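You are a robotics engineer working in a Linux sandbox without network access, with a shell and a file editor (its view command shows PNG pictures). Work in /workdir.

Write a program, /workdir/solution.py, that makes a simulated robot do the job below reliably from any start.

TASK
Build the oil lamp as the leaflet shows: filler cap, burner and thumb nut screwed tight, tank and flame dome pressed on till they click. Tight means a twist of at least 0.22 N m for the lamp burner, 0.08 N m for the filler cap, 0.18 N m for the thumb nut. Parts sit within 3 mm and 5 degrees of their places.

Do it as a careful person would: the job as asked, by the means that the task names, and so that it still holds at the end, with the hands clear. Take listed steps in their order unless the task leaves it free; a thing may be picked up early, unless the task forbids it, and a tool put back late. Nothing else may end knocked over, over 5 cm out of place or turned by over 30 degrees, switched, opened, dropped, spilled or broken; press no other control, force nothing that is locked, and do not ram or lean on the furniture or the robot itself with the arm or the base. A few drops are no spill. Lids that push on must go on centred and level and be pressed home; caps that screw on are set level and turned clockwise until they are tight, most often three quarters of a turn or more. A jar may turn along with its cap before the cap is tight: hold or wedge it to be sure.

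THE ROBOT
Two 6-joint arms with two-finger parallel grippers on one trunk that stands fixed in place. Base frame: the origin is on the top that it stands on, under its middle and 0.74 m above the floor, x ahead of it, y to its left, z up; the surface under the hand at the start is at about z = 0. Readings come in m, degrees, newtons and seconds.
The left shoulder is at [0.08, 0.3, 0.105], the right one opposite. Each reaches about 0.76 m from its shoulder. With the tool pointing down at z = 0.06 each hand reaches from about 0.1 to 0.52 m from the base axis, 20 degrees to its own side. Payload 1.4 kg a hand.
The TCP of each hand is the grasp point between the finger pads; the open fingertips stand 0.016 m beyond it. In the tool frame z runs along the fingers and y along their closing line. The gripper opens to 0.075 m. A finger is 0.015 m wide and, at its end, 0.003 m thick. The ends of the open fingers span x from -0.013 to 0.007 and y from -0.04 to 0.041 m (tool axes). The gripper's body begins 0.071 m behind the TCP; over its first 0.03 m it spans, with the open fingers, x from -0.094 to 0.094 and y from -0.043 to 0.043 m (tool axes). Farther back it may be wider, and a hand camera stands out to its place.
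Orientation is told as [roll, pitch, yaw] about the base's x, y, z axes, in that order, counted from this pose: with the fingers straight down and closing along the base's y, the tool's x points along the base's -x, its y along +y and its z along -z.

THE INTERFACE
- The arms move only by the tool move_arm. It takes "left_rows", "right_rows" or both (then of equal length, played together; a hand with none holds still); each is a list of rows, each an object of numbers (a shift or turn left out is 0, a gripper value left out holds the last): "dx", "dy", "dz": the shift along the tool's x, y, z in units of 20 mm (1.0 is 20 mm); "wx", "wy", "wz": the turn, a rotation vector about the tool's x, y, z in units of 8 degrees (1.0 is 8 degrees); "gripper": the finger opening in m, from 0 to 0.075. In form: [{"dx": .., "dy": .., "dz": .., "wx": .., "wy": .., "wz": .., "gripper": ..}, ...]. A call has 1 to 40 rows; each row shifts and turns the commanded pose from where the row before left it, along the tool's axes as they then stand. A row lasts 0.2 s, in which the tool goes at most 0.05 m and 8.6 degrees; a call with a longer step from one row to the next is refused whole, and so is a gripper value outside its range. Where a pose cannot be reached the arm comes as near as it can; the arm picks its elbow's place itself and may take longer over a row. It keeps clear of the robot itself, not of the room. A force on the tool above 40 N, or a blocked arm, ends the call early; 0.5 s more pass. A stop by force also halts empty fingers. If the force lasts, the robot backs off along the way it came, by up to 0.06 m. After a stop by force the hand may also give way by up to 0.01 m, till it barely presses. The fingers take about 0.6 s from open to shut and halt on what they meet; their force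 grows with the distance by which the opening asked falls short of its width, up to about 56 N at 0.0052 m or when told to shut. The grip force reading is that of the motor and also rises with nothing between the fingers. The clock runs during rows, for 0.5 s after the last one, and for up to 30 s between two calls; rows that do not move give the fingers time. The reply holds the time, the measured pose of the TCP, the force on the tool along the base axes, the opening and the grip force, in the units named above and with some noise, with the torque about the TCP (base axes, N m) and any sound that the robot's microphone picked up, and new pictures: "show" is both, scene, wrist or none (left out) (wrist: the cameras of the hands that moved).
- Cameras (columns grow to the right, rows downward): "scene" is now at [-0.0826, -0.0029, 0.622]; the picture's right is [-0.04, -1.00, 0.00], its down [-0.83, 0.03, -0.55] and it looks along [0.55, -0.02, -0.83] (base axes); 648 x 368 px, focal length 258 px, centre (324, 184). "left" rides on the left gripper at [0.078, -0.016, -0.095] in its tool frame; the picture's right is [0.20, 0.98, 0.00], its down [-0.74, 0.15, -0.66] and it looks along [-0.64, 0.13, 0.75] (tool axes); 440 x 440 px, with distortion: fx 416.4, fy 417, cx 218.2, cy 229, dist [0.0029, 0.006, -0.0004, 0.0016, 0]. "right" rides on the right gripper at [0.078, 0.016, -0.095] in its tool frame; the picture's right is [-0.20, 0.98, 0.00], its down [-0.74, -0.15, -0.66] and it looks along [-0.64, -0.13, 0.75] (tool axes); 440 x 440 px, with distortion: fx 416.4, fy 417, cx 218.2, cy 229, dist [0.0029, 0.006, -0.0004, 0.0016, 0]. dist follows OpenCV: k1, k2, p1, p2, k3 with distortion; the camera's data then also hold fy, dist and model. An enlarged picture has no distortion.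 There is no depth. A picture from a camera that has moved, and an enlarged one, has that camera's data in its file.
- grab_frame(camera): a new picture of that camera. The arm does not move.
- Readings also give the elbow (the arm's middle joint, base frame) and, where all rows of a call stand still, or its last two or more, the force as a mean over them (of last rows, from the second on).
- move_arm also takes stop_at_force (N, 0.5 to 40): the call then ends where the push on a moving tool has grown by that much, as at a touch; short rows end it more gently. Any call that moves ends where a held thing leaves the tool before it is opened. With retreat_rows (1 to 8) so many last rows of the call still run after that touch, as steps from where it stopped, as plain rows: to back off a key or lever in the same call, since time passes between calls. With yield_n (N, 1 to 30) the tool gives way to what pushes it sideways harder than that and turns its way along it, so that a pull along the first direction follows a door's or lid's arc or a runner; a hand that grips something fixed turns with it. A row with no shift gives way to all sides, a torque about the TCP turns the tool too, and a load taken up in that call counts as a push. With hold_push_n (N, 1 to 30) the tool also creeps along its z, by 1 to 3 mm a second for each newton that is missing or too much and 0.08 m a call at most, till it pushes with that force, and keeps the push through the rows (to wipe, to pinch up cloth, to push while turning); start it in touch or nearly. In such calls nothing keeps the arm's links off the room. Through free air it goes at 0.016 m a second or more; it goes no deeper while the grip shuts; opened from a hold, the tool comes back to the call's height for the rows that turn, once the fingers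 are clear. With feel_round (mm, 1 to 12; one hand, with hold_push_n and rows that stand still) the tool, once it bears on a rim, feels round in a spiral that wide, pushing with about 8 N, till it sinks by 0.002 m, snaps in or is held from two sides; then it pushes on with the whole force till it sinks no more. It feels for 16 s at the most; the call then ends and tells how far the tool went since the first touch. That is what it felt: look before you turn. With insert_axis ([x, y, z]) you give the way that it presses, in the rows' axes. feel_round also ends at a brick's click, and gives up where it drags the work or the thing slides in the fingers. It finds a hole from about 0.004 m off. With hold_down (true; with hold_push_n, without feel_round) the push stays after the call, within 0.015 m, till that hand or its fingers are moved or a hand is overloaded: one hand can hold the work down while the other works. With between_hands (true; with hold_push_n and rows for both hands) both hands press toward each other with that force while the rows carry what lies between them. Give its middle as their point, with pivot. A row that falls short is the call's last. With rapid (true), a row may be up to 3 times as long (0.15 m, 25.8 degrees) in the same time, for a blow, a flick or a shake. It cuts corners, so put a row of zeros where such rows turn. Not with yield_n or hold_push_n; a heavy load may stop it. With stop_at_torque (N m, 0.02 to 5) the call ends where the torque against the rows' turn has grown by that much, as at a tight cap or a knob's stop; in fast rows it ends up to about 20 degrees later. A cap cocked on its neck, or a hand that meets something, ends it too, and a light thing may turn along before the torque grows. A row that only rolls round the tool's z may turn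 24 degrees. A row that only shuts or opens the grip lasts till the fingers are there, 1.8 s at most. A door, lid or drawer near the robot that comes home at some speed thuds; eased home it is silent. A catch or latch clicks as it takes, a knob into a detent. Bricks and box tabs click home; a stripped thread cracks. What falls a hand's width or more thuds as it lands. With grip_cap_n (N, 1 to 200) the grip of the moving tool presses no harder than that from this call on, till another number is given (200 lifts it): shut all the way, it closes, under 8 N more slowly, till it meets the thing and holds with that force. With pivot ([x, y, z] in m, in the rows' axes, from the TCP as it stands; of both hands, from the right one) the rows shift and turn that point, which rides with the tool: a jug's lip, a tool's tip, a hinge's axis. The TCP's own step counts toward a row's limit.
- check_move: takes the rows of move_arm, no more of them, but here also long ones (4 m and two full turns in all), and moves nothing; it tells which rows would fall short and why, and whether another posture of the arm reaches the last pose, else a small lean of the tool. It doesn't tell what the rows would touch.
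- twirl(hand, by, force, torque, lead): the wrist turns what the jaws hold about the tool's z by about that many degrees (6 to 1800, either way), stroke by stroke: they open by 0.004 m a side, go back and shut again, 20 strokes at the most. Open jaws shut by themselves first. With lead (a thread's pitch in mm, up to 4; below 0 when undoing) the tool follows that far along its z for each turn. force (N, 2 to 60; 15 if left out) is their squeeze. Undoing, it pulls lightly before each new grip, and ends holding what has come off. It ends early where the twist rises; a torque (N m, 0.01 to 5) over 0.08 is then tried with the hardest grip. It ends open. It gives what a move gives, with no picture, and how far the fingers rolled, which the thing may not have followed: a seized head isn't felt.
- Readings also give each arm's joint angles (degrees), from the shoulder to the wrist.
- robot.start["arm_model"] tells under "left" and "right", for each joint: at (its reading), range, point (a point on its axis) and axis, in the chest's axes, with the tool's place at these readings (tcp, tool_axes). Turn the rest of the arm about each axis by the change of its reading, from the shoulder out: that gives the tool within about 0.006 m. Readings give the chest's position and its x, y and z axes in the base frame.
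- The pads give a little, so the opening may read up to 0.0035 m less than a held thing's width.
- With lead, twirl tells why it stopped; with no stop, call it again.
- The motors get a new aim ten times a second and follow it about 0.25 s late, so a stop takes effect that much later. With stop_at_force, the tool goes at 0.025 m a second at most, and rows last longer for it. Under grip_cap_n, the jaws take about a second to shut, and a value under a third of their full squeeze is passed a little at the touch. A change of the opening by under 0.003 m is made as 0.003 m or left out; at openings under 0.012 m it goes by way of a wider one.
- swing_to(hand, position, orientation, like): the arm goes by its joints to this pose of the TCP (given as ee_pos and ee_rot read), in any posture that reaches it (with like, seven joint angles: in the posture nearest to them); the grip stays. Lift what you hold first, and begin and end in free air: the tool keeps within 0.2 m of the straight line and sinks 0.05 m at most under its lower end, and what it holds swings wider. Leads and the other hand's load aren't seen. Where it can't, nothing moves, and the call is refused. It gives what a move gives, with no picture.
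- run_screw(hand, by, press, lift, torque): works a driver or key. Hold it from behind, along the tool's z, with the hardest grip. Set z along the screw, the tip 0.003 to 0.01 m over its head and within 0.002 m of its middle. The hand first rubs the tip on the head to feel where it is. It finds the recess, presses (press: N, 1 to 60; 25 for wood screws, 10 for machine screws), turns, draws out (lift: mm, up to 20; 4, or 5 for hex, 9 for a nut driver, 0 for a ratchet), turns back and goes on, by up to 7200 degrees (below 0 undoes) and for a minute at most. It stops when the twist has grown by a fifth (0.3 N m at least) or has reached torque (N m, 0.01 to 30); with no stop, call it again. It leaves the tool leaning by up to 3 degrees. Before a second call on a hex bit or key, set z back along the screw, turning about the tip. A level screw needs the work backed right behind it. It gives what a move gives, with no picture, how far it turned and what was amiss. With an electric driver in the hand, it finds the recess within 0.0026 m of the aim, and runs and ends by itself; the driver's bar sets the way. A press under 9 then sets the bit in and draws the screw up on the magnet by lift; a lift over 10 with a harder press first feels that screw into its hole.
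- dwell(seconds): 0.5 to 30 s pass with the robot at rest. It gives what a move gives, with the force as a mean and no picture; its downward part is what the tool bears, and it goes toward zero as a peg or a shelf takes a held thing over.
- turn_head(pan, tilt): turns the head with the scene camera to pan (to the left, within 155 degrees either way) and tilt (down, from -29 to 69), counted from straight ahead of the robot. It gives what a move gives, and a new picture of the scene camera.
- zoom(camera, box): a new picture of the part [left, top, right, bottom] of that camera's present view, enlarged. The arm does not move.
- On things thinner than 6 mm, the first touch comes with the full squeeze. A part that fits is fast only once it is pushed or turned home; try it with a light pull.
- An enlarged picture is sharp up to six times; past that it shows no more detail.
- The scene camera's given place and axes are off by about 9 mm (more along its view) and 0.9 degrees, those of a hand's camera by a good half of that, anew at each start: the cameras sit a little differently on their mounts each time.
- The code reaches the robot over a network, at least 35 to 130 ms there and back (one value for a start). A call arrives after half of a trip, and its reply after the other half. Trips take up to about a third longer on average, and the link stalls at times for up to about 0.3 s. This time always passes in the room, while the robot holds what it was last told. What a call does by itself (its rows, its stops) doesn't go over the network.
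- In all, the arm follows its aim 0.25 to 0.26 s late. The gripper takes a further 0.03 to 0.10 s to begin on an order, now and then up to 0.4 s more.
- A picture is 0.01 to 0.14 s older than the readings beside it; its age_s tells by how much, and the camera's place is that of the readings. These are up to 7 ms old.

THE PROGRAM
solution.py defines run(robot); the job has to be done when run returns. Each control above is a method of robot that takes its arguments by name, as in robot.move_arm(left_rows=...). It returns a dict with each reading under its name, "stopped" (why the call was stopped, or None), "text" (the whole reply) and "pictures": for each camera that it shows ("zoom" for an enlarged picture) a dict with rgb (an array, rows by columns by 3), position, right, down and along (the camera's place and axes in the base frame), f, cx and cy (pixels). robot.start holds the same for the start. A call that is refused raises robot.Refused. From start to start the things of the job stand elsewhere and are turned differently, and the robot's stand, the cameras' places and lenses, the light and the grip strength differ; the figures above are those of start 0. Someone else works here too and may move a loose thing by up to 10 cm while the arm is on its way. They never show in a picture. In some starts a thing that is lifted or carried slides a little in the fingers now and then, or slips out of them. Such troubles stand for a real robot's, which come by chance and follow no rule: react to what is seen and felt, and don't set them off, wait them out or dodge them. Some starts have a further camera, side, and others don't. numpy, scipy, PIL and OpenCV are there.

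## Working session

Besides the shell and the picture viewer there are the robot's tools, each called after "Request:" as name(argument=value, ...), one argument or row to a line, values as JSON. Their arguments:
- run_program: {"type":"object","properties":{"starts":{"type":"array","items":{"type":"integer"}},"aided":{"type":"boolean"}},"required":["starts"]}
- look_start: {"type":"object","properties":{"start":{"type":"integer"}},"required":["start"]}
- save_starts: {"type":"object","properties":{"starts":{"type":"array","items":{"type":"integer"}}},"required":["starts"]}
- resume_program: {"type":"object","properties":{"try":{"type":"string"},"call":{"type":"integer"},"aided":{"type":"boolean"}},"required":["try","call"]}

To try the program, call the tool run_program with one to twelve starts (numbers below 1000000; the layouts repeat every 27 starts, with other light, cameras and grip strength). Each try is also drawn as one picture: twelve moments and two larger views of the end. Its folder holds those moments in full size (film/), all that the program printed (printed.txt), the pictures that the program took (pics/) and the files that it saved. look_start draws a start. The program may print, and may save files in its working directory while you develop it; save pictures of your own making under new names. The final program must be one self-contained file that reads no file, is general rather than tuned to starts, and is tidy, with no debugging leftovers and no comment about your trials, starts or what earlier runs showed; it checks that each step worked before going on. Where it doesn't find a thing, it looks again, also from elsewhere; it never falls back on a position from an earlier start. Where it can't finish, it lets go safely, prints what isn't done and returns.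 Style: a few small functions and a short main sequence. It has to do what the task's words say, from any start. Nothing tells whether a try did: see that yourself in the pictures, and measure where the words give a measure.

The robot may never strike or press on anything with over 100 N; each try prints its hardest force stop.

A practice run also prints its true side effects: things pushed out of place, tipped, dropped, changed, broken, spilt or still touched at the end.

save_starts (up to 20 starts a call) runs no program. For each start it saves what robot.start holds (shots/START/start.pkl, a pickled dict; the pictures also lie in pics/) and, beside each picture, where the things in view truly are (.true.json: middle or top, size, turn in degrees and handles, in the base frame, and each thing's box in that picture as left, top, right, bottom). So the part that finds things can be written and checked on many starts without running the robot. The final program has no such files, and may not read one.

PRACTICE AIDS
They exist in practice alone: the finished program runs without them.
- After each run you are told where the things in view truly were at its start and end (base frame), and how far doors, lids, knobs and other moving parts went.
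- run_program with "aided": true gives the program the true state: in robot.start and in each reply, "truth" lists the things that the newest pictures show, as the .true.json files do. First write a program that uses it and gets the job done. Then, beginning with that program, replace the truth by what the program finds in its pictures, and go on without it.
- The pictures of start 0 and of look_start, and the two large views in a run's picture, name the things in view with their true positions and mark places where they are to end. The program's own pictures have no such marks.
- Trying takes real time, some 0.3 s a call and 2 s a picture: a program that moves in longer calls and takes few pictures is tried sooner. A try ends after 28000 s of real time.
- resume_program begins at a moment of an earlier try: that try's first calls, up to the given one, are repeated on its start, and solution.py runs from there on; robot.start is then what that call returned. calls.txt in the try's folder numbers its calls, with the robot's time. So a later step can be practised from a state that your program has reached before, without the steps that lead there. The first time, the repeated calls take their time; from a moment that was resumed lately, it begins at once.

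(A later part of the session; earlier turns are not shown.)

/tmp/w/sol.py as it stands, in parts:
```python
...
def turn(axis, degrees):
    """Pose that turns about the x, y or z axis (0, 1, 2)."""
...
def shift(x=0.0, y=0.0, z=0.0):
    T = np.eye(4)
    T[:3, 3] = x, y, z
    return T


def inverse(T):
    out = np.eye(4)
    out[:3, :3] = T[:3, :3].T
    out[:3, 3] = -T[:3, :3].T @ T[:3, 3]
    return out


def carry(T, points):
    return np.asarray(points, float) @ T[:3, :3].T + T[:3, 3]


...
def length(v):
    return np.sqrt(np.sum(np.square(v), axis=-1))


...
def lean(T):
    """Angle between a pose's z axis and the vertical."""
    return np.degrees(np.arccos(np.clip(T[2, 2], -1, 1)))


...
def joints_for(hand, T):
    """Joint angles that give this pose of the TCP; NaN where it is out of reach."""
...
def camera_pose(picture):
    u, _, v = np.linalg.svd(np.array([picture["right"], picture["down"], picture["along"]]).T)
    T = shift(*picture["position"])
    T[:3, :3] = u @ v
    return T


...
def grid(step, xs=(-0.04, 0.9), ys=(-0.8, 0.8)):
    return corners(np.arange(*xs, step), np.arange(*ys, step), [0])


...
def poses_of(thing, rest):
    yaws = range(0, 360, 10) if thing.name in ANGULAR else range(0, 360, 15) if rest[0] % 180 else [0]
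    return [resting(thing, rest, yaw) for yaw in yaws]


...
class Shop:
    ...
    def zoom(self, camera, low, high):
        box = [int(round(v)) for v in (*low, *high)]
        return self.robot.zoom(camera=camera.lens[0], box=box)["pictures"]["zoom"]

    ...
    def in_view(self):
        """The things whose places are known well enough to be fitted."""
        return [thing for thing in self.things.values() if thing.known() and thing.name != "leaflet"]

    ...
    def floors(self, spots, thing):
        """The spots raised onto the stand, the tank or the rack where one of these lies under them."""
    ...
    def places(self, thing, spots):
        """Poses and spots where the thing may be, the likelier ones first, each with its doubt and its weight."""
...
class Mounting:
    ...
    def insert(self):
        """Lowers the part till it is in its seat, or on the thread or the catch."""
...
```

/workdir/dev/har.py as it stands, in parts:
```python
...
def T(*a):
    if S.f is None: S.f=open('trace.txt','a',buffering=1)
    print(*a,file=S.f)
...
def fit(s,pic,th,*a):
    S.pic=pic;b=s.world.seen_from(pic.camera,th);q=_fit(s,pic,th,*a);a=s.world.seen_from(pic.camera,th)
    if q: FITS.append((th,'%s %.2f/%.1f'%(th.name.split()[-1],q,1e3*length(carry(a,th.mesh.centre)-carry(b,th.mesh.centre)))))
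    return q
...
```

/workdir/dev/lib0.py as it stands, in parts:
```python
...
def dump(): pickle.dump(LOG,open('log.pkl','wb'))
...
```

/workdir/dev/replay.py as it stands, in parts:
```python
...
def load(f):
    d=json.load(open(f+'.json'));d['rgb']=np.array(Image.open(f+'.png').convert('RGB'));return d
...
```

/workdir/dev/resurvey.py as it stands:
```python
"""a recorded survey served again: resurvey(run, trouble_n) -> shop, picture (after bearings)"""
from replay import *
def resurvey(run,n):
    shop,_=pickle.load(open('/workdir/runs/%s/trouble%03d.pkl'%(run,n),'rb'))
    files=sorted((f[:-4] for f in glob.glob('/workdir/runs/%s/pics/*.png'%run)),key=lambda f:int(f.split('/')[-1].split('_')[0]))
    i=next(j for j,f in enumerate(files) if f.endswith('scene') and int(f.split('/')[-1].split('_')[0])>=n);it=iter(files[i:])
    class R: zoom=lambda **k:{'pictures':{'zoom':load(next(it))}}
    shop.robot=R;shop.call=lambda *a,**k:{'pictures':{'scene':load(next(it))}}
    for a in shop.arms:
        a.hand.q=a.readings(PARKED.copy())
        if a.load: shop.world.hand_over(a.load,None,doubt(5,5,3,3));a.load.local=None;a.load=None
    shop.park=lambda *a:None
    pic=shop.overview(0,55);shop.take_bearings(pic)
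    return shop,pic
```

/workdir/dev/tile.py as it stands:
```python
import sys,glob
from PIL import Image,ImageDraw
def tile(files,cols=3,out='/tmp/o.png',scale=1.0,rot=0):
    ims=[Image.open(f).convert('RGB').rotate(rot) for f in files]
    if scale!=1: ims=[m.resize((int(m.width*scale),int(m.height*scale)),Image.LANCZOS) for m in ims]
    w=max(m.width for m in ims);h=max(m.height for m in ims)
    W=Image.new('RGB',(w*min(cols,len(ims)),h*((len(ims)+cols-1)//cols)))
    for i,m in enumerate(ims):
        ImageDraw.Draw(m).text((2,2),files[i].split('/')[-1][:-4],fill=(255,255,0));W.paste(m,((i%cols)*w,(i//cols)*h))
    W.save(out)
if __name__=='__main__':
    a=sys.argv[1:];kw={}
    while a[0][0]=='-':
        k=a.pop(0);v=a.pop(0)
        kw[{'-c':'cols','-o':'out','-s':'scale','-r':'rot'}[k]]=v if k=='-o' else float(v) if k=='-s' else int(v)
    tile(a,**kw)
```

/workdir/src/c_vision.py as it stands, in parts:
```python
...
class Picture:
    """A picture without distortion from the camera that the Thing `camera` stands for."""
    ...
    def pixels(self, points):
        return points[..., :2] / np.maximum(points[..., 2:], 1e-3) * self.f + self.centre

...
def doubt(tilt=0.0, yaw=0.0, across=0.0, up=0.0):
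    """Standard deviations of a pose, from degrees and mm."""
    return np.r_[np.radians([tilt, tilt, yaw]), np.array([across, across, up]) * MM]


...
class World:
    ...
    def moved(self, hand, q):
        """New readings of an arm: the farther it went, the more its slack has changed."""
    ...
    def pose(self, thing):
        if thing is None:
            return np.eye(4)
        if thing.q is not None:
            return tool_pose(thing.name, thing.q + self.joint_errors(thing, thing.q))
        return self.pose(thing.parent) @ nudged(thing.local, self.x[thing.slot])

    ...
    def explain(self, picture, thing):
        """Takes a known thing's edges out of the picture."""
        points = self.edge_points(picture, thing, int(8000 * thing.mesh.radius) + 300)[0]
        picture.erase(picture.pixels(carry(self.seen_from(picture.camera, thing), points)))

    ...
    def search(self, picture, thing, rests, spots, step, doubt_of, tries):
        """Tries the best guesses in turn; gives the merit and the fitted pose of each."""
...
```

```bash
cd /workdir; cat src/d_arm.py | sed -n 95,278p; cat dev/replay.py; cat dev/f.sh
```

```text
            for tree in trees if attempt % 2 == 0 else trees[::-1]:
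                branch = min(tree, key=lambda branch: length((branch[-1] - target) * LEVERS))
                target = self.reach(branch[-1], target)
                tree.append(branch + [target])
            if trees[0][-1][-1] is trees[1][-1][-1]:
                return self.shortened(trees[0][-1] + trees[1][-1][-2::-1])
        return None

    def shortened(self, path):
        for rounds in range(3):
            if rounds:
                path = [q for a, b in zip(path, path[1:]) for q in (a, (2 * a + b) / 3, (a + 2 * b) / 3)] + path[-1:]
            kept, i = path[:1], 0
            while i < len(path) - 1:
                i = next(j for j in range(len(path) - 1, i, -1) if j == i + 1 or self.reach(path[i], path[j]) is path[j])
                kept.append(path[i])
            path = kept
        return path


# ---------------------------------------------------------------- an arm

DEAD_BAND = np.array([0.08, 0.15, 0.0, 0.45, 0.5, 0.45])
ROW_UNITS = np.repeat([np.radians(8), 0.02], 3)
OPEN = 0.075
STIFFNESS = 3000.0


class Arm:
    """Moves one arm to true poses, allowing for the errors and the friction of its joints."""

    def __init__(self, shop, name):
        self.shop, self.world, self.name = shop, shop.world, name
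        start = shop.robot.start
        self.aim = pose_of(start[name + "_ee_pos"], start[name + "_ee_rot"])
        self.hand = self.world.add_hand(name, joints_for(name, self.aim))
        self.camera, self.fingers = self.world.add(Thing(name + " camera")), self.world.add(Thing(name + " fingers"))
        self.camera.lens = lens_of(name, start["pictures"][name])
        self.world.put(self.camera, inverse(self.aim) @ camera_pose(start["pictures"][name]), doubt(0.5, 0.5, 4, 4), self.hand)
        self.world.put(self.fingers, np.eye(4), doubt(), self.hand)
        self.way, self.gap, self.mishaps = np.zeros(6), -1.0, 0
        self.load = self.choice = self.other = None
        self.read(start)

    def read(self, reply):
        self.world.moved(self.hand, joints_for(self.name, pose_of(reply[self.name + "_ee_pos"], reply[self.name + "_ee_rot"])))
        if abs(reply[self.name + "_finger_gap"] - self.gap) > 0.15 * MM:
            self.gap = reply[self.name + "_finger_gap"]
            self.fingers.mesh = finger_mesh(self.gap)

    def pose(self):
        return self.world.pose(self.hand)

    def joints(self):
        return self.hand.q + self.world.joint_errors(self.hand, self.hand.q)

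    def readings(self, q):
        return q - self.world.joint_errors(self.hand, q) if np.isfinite(q[0]) else q

    def resting_aim(self):
        """The commanded pose at which the arm would stand as it does, pressing on nothing."""
        return tool_pose(self.name, self.hand.q + DEAD_BAND * self.way)

    def rows(self, aims):
        """The robot's argument for going from the present aim through these."""
        steps = [between(np.eye(4), inverse(a) @ b) / ROW_UNITS for a, b in zip([self.aim, *aims], aims)]
        return {self.name + "_rows": [dict(zip(("wx", "wy", "wz", "dx", "dy", "dz"), step.tolist())) for step in steps]}

    def admits(self, path):
        """Whether the robot, which keeps clear of its own body, lets the arm go through these true postures."""
        poses = [tool_pose(self.name, self.readings(q)) for q in path[::-(len(path) // 40 + 1)][::-1]]
        return "fall short" not in self.shop.robot.check_move(**self.rows(poses))["text"]

    def play(self, aims, **options):
        """Commands these poses, a row each; the reply's "stopped" also tells of a row that fell short and of a link that leant."""
        for first in range(0, len(aims), 40):
            rows, self.aim = self.rows(aims[first:first + 40]), aims[:first + 40][-1]
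            reply = self.shop.call("move_arm", **rows, **options)
            amiss = re.findall(r"out of reach|leant on something", reply["text"])
            if reply["stopped"] or amiss:
                self.aim = self.resting_aim()
                return dict(reply, stopped=reply["stopped"] or amiss[0])
        return reply

    def follow(self, path, rest=2, **options):
        """Goes through true postures, with each joint led by its dead band."""
        aims, last = [self.aim], self.hand.q
        for q in map(self.readings, path):
            if joint_room(q) < -1.5:
                raise Trouble("a pose is out of reach")
            turning = (np.abs(q - last) > 0.12) | ((q - last) * self.way > 0)
            self.way, last = np.where(turning, np.sign(q - last), self.way), np.where(turning, q, last)
            aims += straight(aims[-1], tool_pose(self.name, q + DEAD_BAND * self.way), 0.045, 8.0)
        return self.play(aims[1:] + aims[-1:] * rest, **options)

    def move(self, path, trust=1.0, **options):
        """Follows a path through free air, and takes the place reached as the new reckoning."""
        reply = self.follow(path, **options)
        self.aim = nudged(self.aim, trust * between(self.aim, self.resting_aim()))
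        if reply["stopped"]:
            raise Trouble(f"the {self.name} arm was stopped: {reply['stopped']}")

    def relax(self):
        """Stops pressing."""
        self.play(straight(self.aim, self.resting_aim()))

    def feel_down(self, reach, force):
        """Presses down and feels round for a hole, then stops pressing."""
        axis = -self.pose()[2, :3]
        reply = self.play([self.aim] * 2, hold_push_n=force, feel_round=reach, insert_axis=axis.tolist())
        self.aim = shift(z=-reply[self.name + "_wrist_force"][2] / STIFFNESS) @ self.resting_aim()
        self.relax()

    def line(self, T, step=0.01):
        return [joints_for(self.name, pose) for pose in straight(self.pose(), T, step)]

    def within_reach(self, T):
        """As much of the straight way to a pose as the joints allow."""
        return list(itertools.takewhile(lambda q: joint_room(self.readings(q)) > 0, self.line(T)))

    def glide(self, T, **options):
        self.move(self.line(T), **options)

    def route(self, q, margin, attempts=400):
        """Postures on a way round whatever is between, wider where the robot asks for that; None if there is none."""
        paths = []
        for more in (0, 0.015, 0.035):
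            way = Router(Room(self), self.joints(), q, margin + more).way(attempts)
            if not way:
                break
            paths.append([posture for a, b in zip(way, way[1:]) for posture in eased(a, b, 0.025 if self.load else 0.04)])
            if self.admits(paths[-1]):
                return paths[-1]
        return paths[0] if paths else None

    def travel(self, q):
        if joint_room(self.readings(q)) < 0:
            raise Trouble("a pose is out of reach")
        path = self.route(q, 0.02)
        if not path:
            raise Trouble(f"no free way for the {self.name} arm")
        self.go_along(path)

    def go_along(self, path):
        """Follows a long path, with a fresh reckoning shortly before its end."""
        if len(path) > 14:
            self.move(path[:-6])
        self.move(path[-6 * (len(path) > 14):])

    def settle(self, T, within, point=(0, 0, 0), upward=1.0, tries=5):
        """Corrects till a point that rides with the tool is in place; the wrist moves only if it must."""
        for attempt in range(tries):
            q, wanted = self.joints(), joints_for(self.name, T)
            wrist = np.abs(wanted - q)[3:] > 0.8 + 0.5 * attempt
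            if not wrist.any() and length((carry(T, point) - carry(self.pose(), point)) * (1, 1, upward)) < within:
                return
            q[3:] = np.where(wrist, wanted[3:], q[3:])
            for _ in range(2):
                pose, joints, axes = chain(self.name, q)
                at = carry(pose, point)
                q[:3] += np.degrees(np.linalg.solve(np.cross(axes[:3], at - joints[:3]).T, carry(T, point) - at))
            self.move([q], trust=0.6, stop_at_force=20)

    def grip(self, gap, force=200):
        self.shop.call("move_arm", **{self.name + "_rows": [{"gripper": float(min(gap, OPEN))}]}, grip_cap_n=force)

    def rise(self):
        """Leaves the start pose straight upward, leaning out as far as the wrist needs."""
        T = self.pose()
        outward = turn(2, SIDE[self.name] * self.joints()[0])
        axis = outward[:3, 1]
        heights = np.linspace(T[2, 3], 0.3, 9)[1:]
        self.move([joints_for(self.name, nudged(T, np.r_[-axis * max(z - 0.14, 0) * 4.9, 0, 0, z - T[2, 3]])) for z in heights])


def eased(a, b, step):
    """Postures from a (left out) to b that begin and end slowly."""
    rows = int(length((b - a) * LEVERS) / step) + 2
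    return [a + (b - a) * (1 - np.cos(np.pi * (i + 1) / rows)) / 2 for i in range(rows)]


def lens_of(name, data):
    """A camera's name, focal length, centre and picture size."""
    return name, data["f"], np.array([data["cx"], data["cy"]]), np.array(np.shape(data["rgb"])[1::-1])
"""the first head overview of a run, served again from its pictures"""
from har import *
import json
def load(f):
    d=json.load(open(f+'.json'));d['rgb']=np.array(Image.open(f+'.png').convert('RGB'));return d
def replay(run,k=0):
    files=sorted(f[:-4] for f in glob.glob('/workdir/runs/%s/pics/*.png'%run));files.sort(key=lambda f:int(f.split('/')[-1].split('_')[0]))
    i=[j for j,f in enumerate(files) if f.endswith('scene')][1+k];it=iter(files[i:])
    p=pickle.load(open('/workdir/shots/0/start.pkl','rb'))
    class R:
        start=p
        zoom=lambda **k:{'pictures':{'zoom':load(next(it))}}
    shop=Shop(R);shop.call=lambda *a,**k:{'pictures':{'scene':load(next(it))}}
    for a in shop.arms: a.hand.q=PARKED.copy()
    shop.park=lambda *a:None
    return shop
#!/bin/bash
# usage: f.sh run from to [width] : trace lines, shortened
sed -n "$2,$3p" /workdir/runs/$1/trace.txt | grep -v ' ask ' | sed "s/{'grip_cap_n': /{c/; s/'stop_at_/'/; s/fingers [0-9.\/]*, //; s/  */ /g; s/ M \[[^]]*\]//; s/the commanded pose.*//" | cut -c1-${4:-150}; echo ------
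```

```bash
cd /workdir/runs; for r in 034_start69 034_start74; do echo $r; grep -n "injected\|== built\|find nut\|look.*nut\|> take nut\|review.*nut" $r/trace.txt | awk '/built reflector/{f=1} f' | head -24 | cut -c1-200; done; echo; grep -h "no proper grip" 03[0-3]_*/trace.txt | sort | uniq -c
```

```text
034_start69
978:== built reflector True t1588 real 1865 cpu 322
984:> take nut right w26 f23 t35 a0 (real 1874s)
987:  #895 look R: fingers 0.84/0.0, nut 0.69/1.5 
989:  #897 look R: fingers 0.88/0.0, nut 0.67/1.7 
995:  #903 look R: fingers 0.78/0.0, nut 0.82/1.8 
997:!! injected at [328.2 -75.5 244.2] lean 3
1011:  find nut True 0.7s
1015:  find nut True 6.9s
1016:  #928 review gone [] nut [421,-137,6]
1018:> take nut right w26 f2 t35 a0 (real 1926s)
1021:  #932 look R: fingers 0.84/0.0, nut 0.51/1.5 
1023:  #934 look R: fingers 0.86/0.0, nut 0.46/0.8 
1031:  #942 look R: fingers 0.81/0.0, nut 0.56/1.2 
1034:  #946 look R: fingers 0.84/0.0, nut 0.55/0.1, stand 0.48/2.3, rack 0.96/0.5, reflector 0.44/0.4 
1037:  #950 look R: fingers 0.82/0.0, reflector 0.51/0.1, stand 0.47/0.2, nut 0.55/0.0, rack 0.53/0.5 MISS tank
1038:  #951 look L: stand 0.48/7.0, nut 0.55/3.5 MISS tank reflector
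1041:  #953 look R: fingers 0.83/0.0, reflector 0.48/1.0, stand 0.43/0.2, nut 0.54/2.3, rack 0.51/0.5 MISS tank
1042:  #954 look L: reflector 0.51/0.4, stand 0.44/0.1, nut 0.44/3.0 MISS tank
1044:  #955 look R: fingers 0.83/0.0, reflector 0.48/0.2, stand 0.49/0.1, nut 0.48/0.3, rack 0.50/0.8 MISS tank
1045:  #956 look L: reflector 0.55/0.1, stand 0.49/0.1, nut 0.48/0.4 MISS tank
1048:  #958 look R: fingers 0.82/0.0, reflector 0.50/0.3, stand 0.42/0.3, nut 0.47/0.3, rack 0.47/1.1 MISS tank
1049:  #959 look L: reflector 0.52/0.1, stand 0.53/0.1, nut 0.39/0.5 MISS tank
1055:  #964 look R: fingers 0.79/0.0, reflector 0.48/0.4, stand 0.42/0.0, nut 0.50/0.1, rack 0.49/0.3 MISS tank
1056:  #965 look L: reflector 0.52/0.1, stand 0.53/0.0, nut 0.42/0.3 MISS tank
034_start74
820:== built reflector True t1309 real 1671 cpu 303
827:> take nut right w26 f18 t35 a0 (real 1683s)
830:  #771 look R: fingers 0.77/0.1, nut 0.63/0.7 
832:  #773 look R: fingers 0.82/0.0, nut 0.63/1.3 
839:  #780 look R: fingers 0.88/0.0, nut 0.74/0.6 
841:!! injected at [ 410.9 -355.4   60. ] lean 5
855:  find nut True 1.7s
859:  find nut True 10.6s
860:  #805 review gone [] nut [400,-314,6]
862:> take nut right w26 f21 t35 a0 (real 1742s)
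865:  #809 look R: fingers 0.77/0.0, nut 0.56/0.5 
867:  #811 look R: fingers 0.78/0.0, nut 0.49/1.1 
872:  #816 look R: fingers 0.77/0.0, nut 0.46/1.1 
875:  #820 look R: fingers 0.84/0.0, nut 0.53/0.1, stand 0.53/2.1, reflector 0.64/1.1 
878:  #824 look R: fingers 0.82/0.0, reflector 0.55/0.1, stand 0.50/0.1, nut 0.53/0.1, rack 0.73/1.7 MISS tank
879:  #825 look L: reflector 0.60/1.9, stand 0.52/0.2, nut 0.59/6.4 MISS tank
882:  #827 look R: fingers 0.83/0.0, reflector 0.51/0.9, stand 0.46/0.0, nut 0.48/1.5, rack 0.52/0.6 MISS tank
883:  #828 look L: reflector 0.61/0.1, stand 0.49/0.1, nut 0.60/0.5 MISS tank
885:  #829 look R: fingers 0.83/0.0, reflector 0.51/0.3, stand 0.46/0.0, nut 0.52/0.1, rack 0.49/0.2 MISS tank
886:  #830 look L: reflector 0.61/0.1, stand 0.47/0.1, nut 0.59/0.2 MISS tank
889:  #832 look R: fingers 0.84/0.0, reflector 0.47/0.8, stand 0.48/0.0, nut 0.49/0.1, rack 0.52/0.4 MISS tank
890:  #833 look L: reflector 0.61/0.1, stand 0.55/0.1, nut 0.52/0.2 MISS tank
893:  #835 look R: fingers 0.85/0.0, reflector 0.49/0.3, stand 0.38/0.1, nut 0.49/0.2, rack 0.54/0.4 MISS tank
894:  #836 look L: reflector 0.61/0.3, stand 0.51/0.0, nut 0.53/0.2 MISS tank

      1 !! tank: the right hand has no proper grip
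      1 !! washer: the left hand has no proper grip
```

```bash
cd /tmp/w; cat t71.py; echo ----; cat t72.py; cd /workdir/runs; grep -h "^!! [a-z]*:" 03[0-3]_*/trace.txt | sed 's/left\|right/X/' | sort | uniq -c | sort -rn | head -30
```

```text
import sys; sys.path.insert(0,'/workdir/dev')
from resurvey import *
shop,pic=resurvey(sys.argv[1],int(sys.argv[2]));shop.last_seen={};t=time.time()
shop.review(pic);print(report(shop,sys.argv[3:]),time.time()-t)
----
import sys; sys.path.insert(0,'/workdir/dev')
from har import *
run,n,name=sys.argv[1:4]
wp,cam,data,names=pickle.load(open('/workdir/runs/%s/raw%03d.pkl'%(run,int(n)),'rb'))
shop=pickle.load(open('/workdir/runs/%s/cp_ready.pkl'%run,'rb'))[0];w=shop.world=pickle.loads(wp);shop.things={k:w.things[k] for k in shop.things};shop.last_seen={}
shop.head=w.things['scene'];th=w.things[name];pic=Picture(w.things[cam],data);T0=w.pose(th);print(T0[:3,3]*1e3)
for d in (doubt(),0.6*doubt_lying(th,T0),doubt_leaning(th,T0)):
    x,P=w.x.copy(),w.P.copy();w.loosen(th,d);print(w.fit(pic,th,0.1),w.pose(th)[:3,3]*1e3,lean(w.pose(th)));w.x,w.P=x,P
shop.lose(th);print(shop.find(pic,th,T0[:3,3]*(1,1,0)),report(shop,[name]))
     27 !! chimney: the lamp is built
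     20 !! wick: no way to move the wick
     19 !! tank: the tank is not to be seen
      6 !! tank: the stand is not where it was
      5 !! tank: the stand did not slide all the way
      4 !! nut: the X arm was stopped: out of reach
      3 !! wick: no free way for the X arm
      3 !! tank: the tank is not where it was
      3 !! nut: the nut is not where it was
      2 !! tank: not done: tank, cap, washer, burner, wick, collar, dome, reflector, nut, chimney
      2 !! reflector: the reflector is not where it was
      2 !! cap: the X arm was stopped: out of reach
      1 !! wick: the X arm was stopped: stopped in row 6 (right hand): the force on the tool changed by as much as was asked; the commanded pose now lies on the row's line, as far along as the tool got
      1 !! wick: not done: wick, collar, dome, reflector, nut, chimney
      1 !! washer: the X hand has no proper grip
      1 !! washer: the X arm was stopped: stopped in row 34 (left hand): the held thing left the tool; the commanded pose is now the measured one
      1 !! tank: the dome is not where it was
      1 !! tank: the X hand has no proper grip
      1 !! tank: the X arm was stopped: stopped in row 14 (left hand): the held thing left the tool; the commanded pose is now the measured one
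      1 !! tank: the X arm was stopped: stopped in row 12 (left hand): the force on the tool passed its limit at 48 N (the readings are from after the stop); the commanded pose is now the measured one
      1 !! reflector: the stand is not where it was
      1 !! reflector: the X arm was stopped: stopped in row 6 (left hand): the held thing left the tool; the commanded pose is now the measured one
      1 !! reflector: the X arm was stopped: stopped in row 30 (left hand): the held thing left the tool; the commanded pose is now the measured one
      1 !! reflector: the X arm was stopped: stopped in row 12 (left hand): the held thing left the tool; the commanded pose is now the measured one
      1 !! reflector: a pose is out of reach
      1 !! nut: the nut has shifted in the grip
      1 !! nut: the nut does not get tight
      1 !! nut: no room to turn the nut
      1 !! collar: the collar is not where it was
      1 !! collar: a pose is out of reach
```

```bash
cd /workdir/runs; grep -H -B1 "^!! .*\(left the tool\|no proper grip\)" 02[5-9]_*/trace.txt 03[0-4]_*/trace.txt | grep -v "^--" | sed 's/trace.txt//; s/ M \[[^]]*\]//' | cut -c1-170 | head -50; cat > /tmp/w/t80.py <<'E'
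import sys; sys.path.insert(0,'/workdir/dev')
from har import *
def revive(run,kind,n):
    rec=pickle.load(open('/workdir/runs/%s/%s%03d.pkl'%(run,kind,int(n)),'rb'));wp,cam,data=rec[:3]
    shop=pickle.load(open('/workdir/runs/%s/cp_ready.pkl'%run,'rb'))[0];w=shop.world=pickle.loads(wp);shop.things={k:w.things[k] for k in shop.things};shop.last_seen={}
    shop.head=w.things['scene'];shop.top=w.things['table top']
    return shop,Picture(w.things[cam],data)
if __name__=='__main__':
    run,n,name=sys.argv[1:4]
    shop,pic=revive(run,'review',n);w=shop.world;th=shop.things[name];around=w.pose(th)[:3,3]*(1,1,0);th.local=None;shop.troubles=1
    shop.explain(pic)
    spots=shop.floors(grid(0.004),th);spots=spots[length((spots-around)[:,:2])<0.16]
    for poses,sp,d,wt in shop.places(th,spots):
        r=w.search(pic,th,poses,sp,0.004,d,8)
        print(lean(poses[0]).round(),d.__name__,wt,[(round(m,2),(T[:3,3]*1e3).round(1).tolist(),round(lean(T))) for m,T in r[:2]])
E
cd /tmp/w; export OMP_NUM_THREADS=1; python3 t80.py 034_start69 928 nut & python3 t80.py 034_start74 805 nut; wait
```

```text
027_start11/-#209 t401  L n1 {'grip_cap_n': 25} p [403.1 126.2  32.7] F [ 1.8 -0.8  0.2] g54.0/26 
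027_start11/:!! washer: the left hand has no proper grip
027_start11/-#239 t448  L n1 {'grip_cap_n': 25} p [405.  123.1  31. ] F [ 0.5  0.5 -0.2] g54.0/25 
027_start11/:!! washer: the left hand has no proper grip
027_start12/-#567 t1093  R n40  p [ 323.1 -368.9   96.5] F [ 0.1  0.  -0.4] g10.4/0 stopped in row 16: the held thing left the tool
027_start12/:!! collar: the right arm was stopped: stopped in row 16 (right hand): the held thing left the tool; the commanded pose is now the measured one
027_start12/-#936 t1709  L n28  p [382.2 165.7 440.9] F [0.2 0.  0.8] g0.0/45 heard: thud, thud | stopped in row 13: the held thing left the tool
027_start12/:!! reflector: the left arm was stopped: stopped in row 13 (left hand): the held thing left the tool; the commanded pose is now the measured one
027_start12/-#1010 t1803  R n12  p [222.6 163.8  82.9] F [ 0.7  1.2 -0.2] g0.0/45 stopped in row 8: the held thing left the tool
027_start12/:!! reflector: the right arm was stopped: stopped in row 8 (right hand): the held thing left the tool; the commanded pose is now the measured one
027_start3/-#466 t863  L n1 {'grip_cap_n': 15} p [406.3 488.4 133.2] F [-0.8 -0.7 -0.8] g0.0/26 
027_start3/:!! wick: the left hand has no proper grip
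027_start6/-#89 t199  L n1 {'grip_cap_n': 200} p [499.6 204.8  44.9] F [-0.4  1.9  7.8] g61.5/53 
027_start6/:!! tank: the left hand has no proper grip
027_start6/-#353 t674  L n1 {'grip_cap_n': 25} p [403.7 326.2  31. ] F [-1.7 -0.3 -0.4] g53.7/20 
027_start6/:!! washer: the left hand has no proper grip
028_start14/-#65 t160  L n40  p [309.2 230.5 111.7] F [ 0.1  0.2 -1.3] g0.0/38 stopped in row 18: the held thing left the tool
028_start14/:!! tank: the left arm was stopped: stopped in row 18 (left hand): the held thing left the tool; the commanded pose is now the measured one
028_start14/-#167 t340  L n1 {'grip_cap_n': 200} p [319.8 190.   31.5] F [-3.2  1.   9.7] g64.4/49 
028_start14/:!! tank: the left hand has no proper grip
028_start16/-#1488 t2147  L n38  p [425.3 457.6 234. ] F [-0.7  0.9 -1.6] g0.0/39 heard: thud | hardest press of base, trunk or arm so far: 39 N | | stopped in row 10: th
028_start16/:!! reflector: the left arm was stopped: stopped in row 10 (left hand): the held thing left the tool; the commanded pose is now the measured one
028_start19/-#215 t458  L n1 {'grip_cap_n': 25} p [400.4 234.   30.2] F [-0.2 -1.9  4.2] g39.0/22 
028_start19/:!! washer: the left hand has no proper grip
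031_start42/-#718 t1194  L n40  p [468.5 377.6 217.8] F [ 0.1 -0.1 -0.9] g0.0/43 stopped in row 12: the held thing left the tool
031_start42/:!! reflector: the left arm was stopped: stopped in row 12 (left hand): the held thing left the tool; the commanded pose is now the measured one
032_start28/-#303 t605  L n38  p [257.4  -9.3 192.5] F [-0.8 -0.5  0.1] g17.9/0 stopped in row 34: the held thing left the tool
032_start28/:!! washer: the left arm was stopped: stopped in row 34 (left hand): the held thing left the tool; the commanded pose is now the measured one
032_start30/-#580 t971  L n1 {'grip_cap_n': 25} p [406.1 446.5  30.3] F [-3.6 -0.   3.8] g0.0/39 
032_start30/:!! washer: the left hand has no proper grip
032_start35/-#801 t1258  L n21  p [360.4 481.9  96.3] F [ 0.2 -0.8 -1.9] g0.0/41 stopped in row 6: the held thing left the tool
032_start35/:!! reflector: the left arm was stopped: stopped in row 6 (left hand): the held thing left the tool; the commanded pose is now the measured one
033_start57/-#705 t1207  L n40  p [392.3 467.8 365.9] F [-0.7 -0.4 -0.4] g0.0/39 heard: thud | stopped in row 30: the held thing left the tool
033_start57/:!! reflector: the left arm was stopped: stopped in row 30 (left hand): the held thing left the tool; the commanded pose is now the measured one
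033_start68/-#79 t161  L n40  p [300.2 132.2 109.2] F [ 0.7 -1.   0.5] g0.0/38 stopped in row 14: the held thing left the tool
033_start68/:!! tank: the left arm was stopped: stopped in row 14 (left hand): the held thing left the tool; the commanded pose is now the measured one
033_start68/-#122 t224  R n1 {'grip_cap_n': 200} p [319.5  63.5  37.4] F [-6.4 -6.2 29.2] g0.0/38 
033_start68/:!! tank: the right hand has no proper grip
034_start71/-#747 t1220  R n1 {'grip_cap_n': 15} p [ 702.4 -200.8   61.6] F [-2.2 -0.2 -0.2] g0.0/42 
034_start71/:!! wick: the right hand has no proper grip
034_start71/-#859 t1369  R n1 {'grip_cap_n': 15} p [ 750.4 -233.2   55.6] F [-1.2 -0.1 -0.3] g0.0/2 
034_start71/:!! wick: the right hand has no proper grip
0.0 doubt_lying 1 []
0.0 doubt_lying 1 [(np.float64(0.54), [400.3, -313.6, -0.2], 0), (np.float64(0.53), [400.0, -313.2, -0.2], 0)]
90.0 doubt_lying 0.85 [(np.float64(0.46), [405.1, -318.6, 9.2], 76), (np.float64(0.43), [405.2, -318.4, 9.2], 76)]
180.0 doubt_lying 0.85 [(np.float64(0.64), [407.8, -320.9, 8.6], 177), (np.float64(0.63), [406.3, -319.5, 9.7], 177)]
0.0 doubt_leaning 0.8 [(np.float64(0.73), [408.7, -321.7, -10.2], 3), (np.float64(0.72), [409.2, -322.3, -10.4], 3)]
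180.0 doubt_leaning 0.8 [(np.float64(0.64), [407.8, -320.9, 8.6], 177), (np.float64(0.63), [406.3, -319.5, 9.7], 177)]
0.0 doubt_lying 1 []
0.0 doubt_lying 1 [(np.float64(0.46), [420.0, -137.8, -0.2], 0), (np.float64(0.46), [419.9, -137.9, -0.2], 0)]
90.0 doubt_lying 0.85 [(np.float64(0.42), [426.7, -133.2, 9.5], 81), (np.float64(0.42), [427.7, -132.8, 8.6], 80)]
180.0 doubt_lying 0.85 [(np.float64(0.59), [427.9, -133.1, 9.0], 177), (np.float64(0.59), [428.0, -132.8, 9.0], 177)]
0.0 doubt_leaning 0.8 [(np.float64(0.65), [429.5, -132.5, -9.6], 3), (np.float64(0.65), [429.2, -132.6, -9.6], 3)]
180.0 doubt_leaning 0.8 [(np.float64(0.59), [427.9, -133.1, 9.0], 177), (np.float64(0.59), [428.0, -132.8, 9.0], 177)]
```

```bash
cd /workdir/runs; python3 - <<'E'
import glob
from PIL import Image
def pic(run,n):
    f=[f for f in glob.glob('%s/pics/*.png'%run) if int(f.split('/')[-1].split('_')[0])==n];return Image.open(f[0]).convert('RGB')
ims=[pic('034_start69',n) for n in (895,897,932,934)]+[pic('034_start74',n) for n in (771,773,809,811)]
print([i.size for i in ims])
W=Image.new('RGB',(1400,700))
for k,i in enumerate(ims):
    w,h=i.size;W.paste(i.crop((w*0.25,h*0.25,w*0.75,h*0.75)).resize((350,350),Image.LANCZOS),(k%4*350,k//4*350))
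W.save('/tmp/w/nuts.jpg',quality=90)
E
```

```text
Traceback (most recent call last):
  File "<stdin>", line 5, in <module>
  File "<stdin>", line 4, in pic
IndexError: list index out of range
```

View /tmp/w/nuts.jpg

```text
The path /tmp/w/nuts.jpg does not exist. Please provide a valid path.
```

```bash
cd /workdir/runs; ls 034_start69/pics | wc -l; ls 034_start69/pics | sort -n | tail -3;  python3 - <<'E'
import glob
from PIL import Image
def pic(run,n): return Image.open('%s/v%03d.jpg'%(run,n)).convert('RGB')
ims=[pic('034_start69',n) for n in (895,897,932,934)]+[pic('034_start74',n) for n in (771,773,809,811)]
print([i.size for i in ims])
W=Image.new('RGB',(1400,700))
for k,i in enumerate(ims):
    w,h=i.size;W.paste(i.crop((w*0.25,h*0.25,w*0.75,h*0.75)).resize((350,350),Image.LANCZOS),(k%4*350,k//4*350))
W.save('/tmp/w/nuts.jpg',quality=90)
E
```

```text
1958
5012_zoom.png
5019_zoom.json
5019_zoom.png
[(440, 440), (440, 440), (440, 440), (440, 440), (440, 440), (440, 440), (440, 440), (440, 440)]
```

View /tmp/w/nuts.jpg

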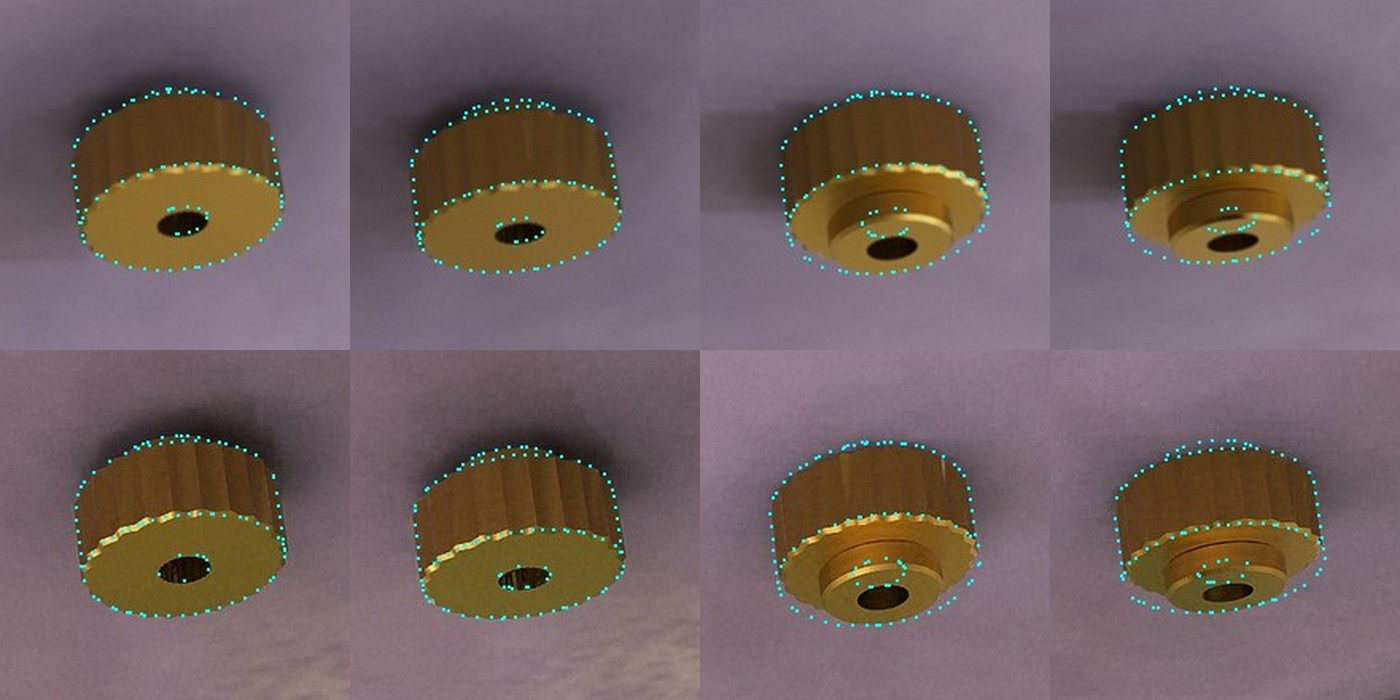

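```bash
cd /workdir/runs; ls 034_start69/pics | grep png | sort -n | awk -F_ '$1>880 && $1<945' | tr '\n' ' '; echo;  ls 034_start74/pics | grep png | sort -n | awk -F_ '$1>760 && $1<820' | tr '\n' ' '; cat 034_start69/pics/5019_zoom.json; sed -n 1,75p ../src/a_geometry.py
```

```text
882_zoom.png 886_zoom.png 894_zoom.png 898_zoom.png 902_zoom.png 904_zoom.png 913_zoom.png 918_zoom.png 923_zoom.png 924_zoom.png 926_zoom.png 927_zoom.png 928_zoom.png 929_zoom.png 932_zoom.png 933_zoom.png 935_zoom.png 936_zoom.png 938_zoom.png 939_zoom.png 944_zoom.png 
764_zoom.png 768_zoom.png 770_zoom.png 778_zoom.png 782_zoom.png 786_zoom.png 787_zoom.png 790_zoom.png 791_zoom.png 792_zoom.png 793_zoom.png 797_zoom.png 798_zoom.png 800_zoom.png 801_zoom.png 804_zoom.png 805_zoom.png 810_zoom.png 811_zoom.png 818_zoom.png {"position": [0.1933, -0.0711, 0.2432], "right": [-0.1956, 0.9743, -0.1117], "down": [0.1825, 0.1481, 0.972], "along": [0.9636, 0.1698, -0.2067], "f": 431.6, "cx": 218.1, "cy": 236.8, "age_s": 0.046}"""Builds the oil lamp as the leaflet shows.

Every thing on the table has a mesh whose edges are fitted to the pictures.  One Kalman filter
holds the places of the things together with the errors of the arms and the cameras, so each
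picture improves both.  Lengths are in m (shapes in mm) and angles in degrees.
"""
import collections
import itertools
import re

import cv2
import numpy as np
from scipy.spatial import ConvexHull
from scipy.spatial.distance import cdist
from scipy.spatial.transform import Rotation

cv2.setNumThreads(1)
MM = 1e-3
UP = np.array([0.0, 0.0, 1.0])


class Trouble(Exception):
    """A step did not work out."""


# ---------------------------------------------------------------- poses

def turn(axis, degrees):
    """Pose that turns about the x, y or z axis (0, 1, 2)."""
    c, s = np.cos(np.radians(degrees)), np.sin(np.radians(degrees))
    i, j = (axis + 1) % 3, (axis + 2) % 3
    T = np.eye(4)
    T[i, i], T[i, j], T[j, i], T[j, j] = c, -s, s, c
    return T


def shift(x=0.0, y=0.0, z=0.0):
    T = np.eye(4)
    T[:3, 3] = x, y, z
    return T


def inverse(T):
    out = np.eye(4)
    out[:3, :3] = T[:3, :3].T
    out[:3, 3] = -T[:3, :3].T @ T[:3, 3]
    return out


def carry(T, points):
    return np.asarray(points, float) @ T[:3, :3].T + T[:3, 3]


def nudged(T, step):
    """T turned about its own origin by step[:3] (radians) and shifted by step[3:]."""
    out = T.copy()
    out[:3, :3] = cv2.Rodrigues(np.array(step[:3], float))[0] @ T[:3, :3]
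    out[:3, 3] += step[3:]
    return out


def between(A, B):
    """The step that nudges A into B."""
    return np.r_[Rotation.from_matrix(B[:3, :3] @ A[:3, :3].T).as_rotvec(), B[:3, 3] - A[:3, 3]]


def straight(A, B, step=0.01, angle=4.0):
    """Poses on the straight way from A (left out) to B."""
    d = between(A, B)
    n = int(np.ceil(max(length(d[3:]) / step, np.degrees(length(d[:3])) / angle, 1e-6)))
    return [nudged(A, d * (i + 1) / n) for i in range(n)]


def length(v):
    return np.sqrt(np.sum(np.square(v), axis=-1))
```

```bash
cd /tmp/w; cat > vpic.py <<'E'
import sys; sys.path.insert(0,'/workdir/dev')
from replay import *
def vpic(run,n,side):
    """shop at 'ready' with the hand posed as for picture vNNN; picture"""
    v=np.asarray(Image.open('/workdir/runs/%s/v%03d.jpg'%(run,n)).convert('RGB').resize((55,55)),float)
    fs=[f for f in glob.glob('/workdir/runs/%s/pics/*zoom.png'%run) if n*0.7-20<int(f.split('/')[-1].split('_')[0])<n+10]
    f=min(fs,key=lambda f:np.abs(np.asarray(Image.open(f).convert('RGB').resize((55,55)),float)-v).mean())
    data=load(f[:-4]);shop=pickle.load(open('/workdir/runs/%s/cp_ready.pkl'%run,'rb'))[0];shop.last_seen={}
    arm=next(a for a in shop.arms if a.name[0]==side.lower())
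    shop.world.moved(arm.hand,joints_for(arm.name,camera_pose(data)@inverse(arm.camera.local)))
    return shop,Picture(arm.camera,data)
E
cat > t81.py <<'E'
from vpic import *
def test(run,n,side,name):
    shop,pic=vpic(run,n,side);w=shop.world;th=shop.things[name];th.local=None
    for t in shop.things.values(): t.local=None
    spots=grid(0.004);C=inverse(w.pose(pic.camera));uv=pic.pixels(carry(C,spots));spots=spots[length(uv-220)<120]
    r=w.search(pic,th,poses_of(th,UPRIGHT),spots,0.004,doubt_lying,5)
    if not r: print('none');return
    T=r[0][1];o=[]
    for pose in (T,T@shift(z=th.mesh.points[:,2].max())@turn(0,180)):
      for d in (doubt(0.1,0,8,0.2),doubt(3,0,5,2),doubt(7,0,8,4)):
        x,P=w.x.copy(),w.P.copy();w.put(th,pose,d);q=w.fit(pic,th,0.1);o.append('%.2f(%.0f,%.0f)'%(q,lean(w.pose(th)),carry(w.pose(th),th.mesh.points)[:,2].min()*1e3));w.x,w.P=x,P
    print(run,n,name,*o)
if __name__=='__main__':
  for run,ns in (('034_start69',(895,897,932,934)),('034_start74',(771,773,809,811))):
    for n in ns: test(run,n,'R','nut')
E
OMP_NUM_THREADS=1 python3 t81.py
```

```text
none
none
none
none
034_start74 771 nut 0.17(0,0) 0.27(6,-0) 0.29(1,9) 0.16(180,-0) 0.16(178,0) 0.21(171,3)
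034_start74 773 nut 0.17(0,0) 0.27(6,-0) 0.29(1,9) 0.16(180,-0) 0.16(178,0) 0.21(171,3)
none
034_start74 811 nut 0.24(0,0) 0.26(1,1) 0.31(13,1) 0.17(180,0) 0.21(175,0) 0.21(173,0)
```

```bash
cd /tmp/w; cat > t82.py <<'E'
from replay_ import *
E
python3 - <<'E'
import glob,numpy as np
from PIL import Image
run='034_start74'
fs=sorted(glob.glob('/workdir/runs/%s/pics/*zoom.png'%run),key=lambda f:int(f.split('/')[-1].split('_')[0]))[:420]
A=np.array([np.asarray(Image.open(f).convert('RGB').resize((55,55)),float) for f in fs])
for n in (771,773,809,811):
    v=np.asarray(Image.open('/workdir/runs/%s/v%03d.jpg'%(run,n)).convert('RGB').resize((55,55)),float);d=np.abs(A-v).mean((1,2,3));print(n,fs[d.argmin()],d.min())
E
sed -n 1,3p /workdir/runs/034_start74/calls.txt | cut -c1-150; grep -n "^77[0-3]" /workdir/runs/034_start74/calls.txt | cut -c1-150
```

```text
771 /workdir/runs/034_start74/pics/822_zoom.png 1.21267217630854
773 /workdir/runs/034_start74/pics/824_zoom.png 1.2295316804407714
809 /workdir/runs/034_start74/pics/861_zoom.png 1.1743250688705233
811 /workdir/runs/034_start74/pics/863_zoom.png 1.21267217630854
1 1.2 s move_arm
2 1.3 s zoom
3 2.4 s move_arm
770:770 1330.3 s move_arm
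771:771 1330.3 s zoom
772:772 1332.2 s move_arm
773:773 1332.3 s zoom
```

```bash
cd /tmp/w; sed -i 's/n\*0.7-20<int(f.split(.\/.)\[-1\].split(._.)\[0\])<n+10/n-5<int(f.split("\/")[-1].split("_")[0])<n*1.15+20/' vpic.py; grep -n "fs=" vpic.py; OMP_NUM_THREADS=1 python3 t81.py
```

```text
6:    fs=[f for f in glob.glob('/workdir/runs/%s/pics/*zoom.png'%run) if n-5<int(f.split("/")[-1].split("_")[0])<n*1.15+20]
034_start69 895 nut 0.64(0,-0) 0.69(1,-1) 0.70(1,-1) 0.33(180,-0) 0.38(179,1) 0.38(179,2)
034_start69 897 nut 0.60(0,-0) 0.66(1,-1) 0.67(1,-1) 0.24(180,-0) 0.35(179,2) 0.36(179,3)
034_start69 932 nut 0.44(0,-0) 0.55(3,-1) 0.55(5,-3) 0.63(180,-0) 0.63(179,0) 0.64(179,-0)
034_start69 934 nut 0.23(0,-0) 0.49(3,-2) 0.41(1,-5) 0.65(180,-0) 0.65(180,-0) 0.68(179,-1)
034_start74 771 nut 0.59(0,0) 0.68(2,1) 0.69(2,1) 0.30(180,0) 0.35(178,1) 0.37(178,4)
034_start74 773 nut 0.55(0,0) 0.64(2,1) 0.64(2,1) 0.23(180,0) 0.27(178,2) 0.33(178,4)
034_start74 809 nut 0.51(0,-0) 0.55(5,-1) 0.56(5,-2) 0.64(180,-0) 0.66(179,1) 0.66(179,1)
034_start74 811 nut 0.39(0,-0) 0.51(4,-0) 0.40(3,-3) 0.60(180,-0) 0.64(179,1) 0.64(179,1)
```

```bash
cd /tmp/w; cat > t83.py <<'E'
import sys; sys.path.insert(0,'/workdir/dev')
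from resurvey import *
run,n,name=sys.argv[1],int(sys.argv[2]),sys.argv[3]
shop,pic=resurvey(run,n);w=shop.world;th=shop.things[name];th.local=None
raw=pic.rgb.copy()
for t in shop.in_view():
    if t.parent is None and t.name!='rack': shop.fit(pic,t,True)
shop.explain(pic);pickle.dump((pickle.dumps(w),'scene',dict(rgb=raw,f=pic.f,cx=pic.centre[0],cy=pic.centre[1])),open('/workdir/runs/%s/head%03d.pkl'%(run,n),'wb'))
spots=shop.floors(grid(0.004),th);print('last',{t.name:(v*1e3).round() for t,v in shop.last_seen.items()},'stand',w.pose(shop.things['stand'])[:3,3]*1e3)
for poses,sp,d,wt in shop.places(th,spots):
    t=time.time();r=w.search(pic,th,poses,sp,0.004,d,8)
    print(lean(poses[0]).round(),d.__name__,wt,'%.0fs'%(time.time()-t),[(round(float(m),2),(carry(T,th.mesh.centre)*1e3).round().tolist(),round(lean(T))) for m,T in r[:4]])
c=carry(w.pose(shop.things['stand']),(0,0,0.02));u=pic.pixels(carry(inverse(w.pose(pic.camera)),c)).astype(int)
Image.fromarray(raw.astype(np.uint8)).crop((u[0]-230,u[1]-260,u[0]+230,u[1]+200)).save('/tmp/w/h_%s.jpg'%run,quality=92)
E
export OMP_NUM_THREADS=1; (python3 t83.py 034_start70 996 wick; python3 t83.py 034_start76 998 wick) > o1.txt 2>&1 & python3 t83.py 034_start71 989 wick; wait; cat o1.txt; python3 /workdir/dev/tile.py -c 3 -s 1 -o wk.jpg h_034_start70.jpg h_034_start71.jpg h_034_start76.jpg
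```

```text
last {'burner': array([ 490., -200.,    0.]), 'wick': array([ 616., -111.,    0.])} stand [ 323.7 -166.5    0.4]
0.0 doubt_lying 1 0s []
0.0 doubt_lying 1 0s []
90.0 doubt_lying 1 3s [(0.84, [257.0, -60.0, 1.0], 94), (0.82, [258.0, -63.0, 2.0], 91), (0.79, [253.0, -62.0, 10.0], 86), (0.52, [896.0, -269.0, 1.0], 93)]
last {'cap': array([  82., -159.,    0.]), 'wick': array([594.,   4.,   0.])} stand [239.  -20.    0.1]
0.0 doubt_lying 1 0s []
0.0 doubt_lying 1 0s []
90.0 doubt_lying 1 4s [(0.67, [630.0, 4.0, 19.0], 77), (0.65, [632.0, 4.0, 9.0], 87), (0.62, [757.0, 6.0, 16.0], 83), (0.6, [759.0, 6.0, 6.0], 89)]
last {'washer': array([425., 196.,   0.]), 'burner': array([ 468., -122.,   -0.]), 'wick': array([ 872., -396.,    0.])} stand [278.1  32.4   0.6]
0.0 doubt_lying 1 0s []
0.0 doubt_lying 1 0s []
90.0 doubt_lying 1 4s [(0.64, [898.0, -545.0, 8.0], 86), (0.62, [327.0, 164.0, 1.0], 91), (0.62, [737.0, -481.0, 7.0], 86), (0.6, [328.0, 161.0, -2.0], 97)]
```

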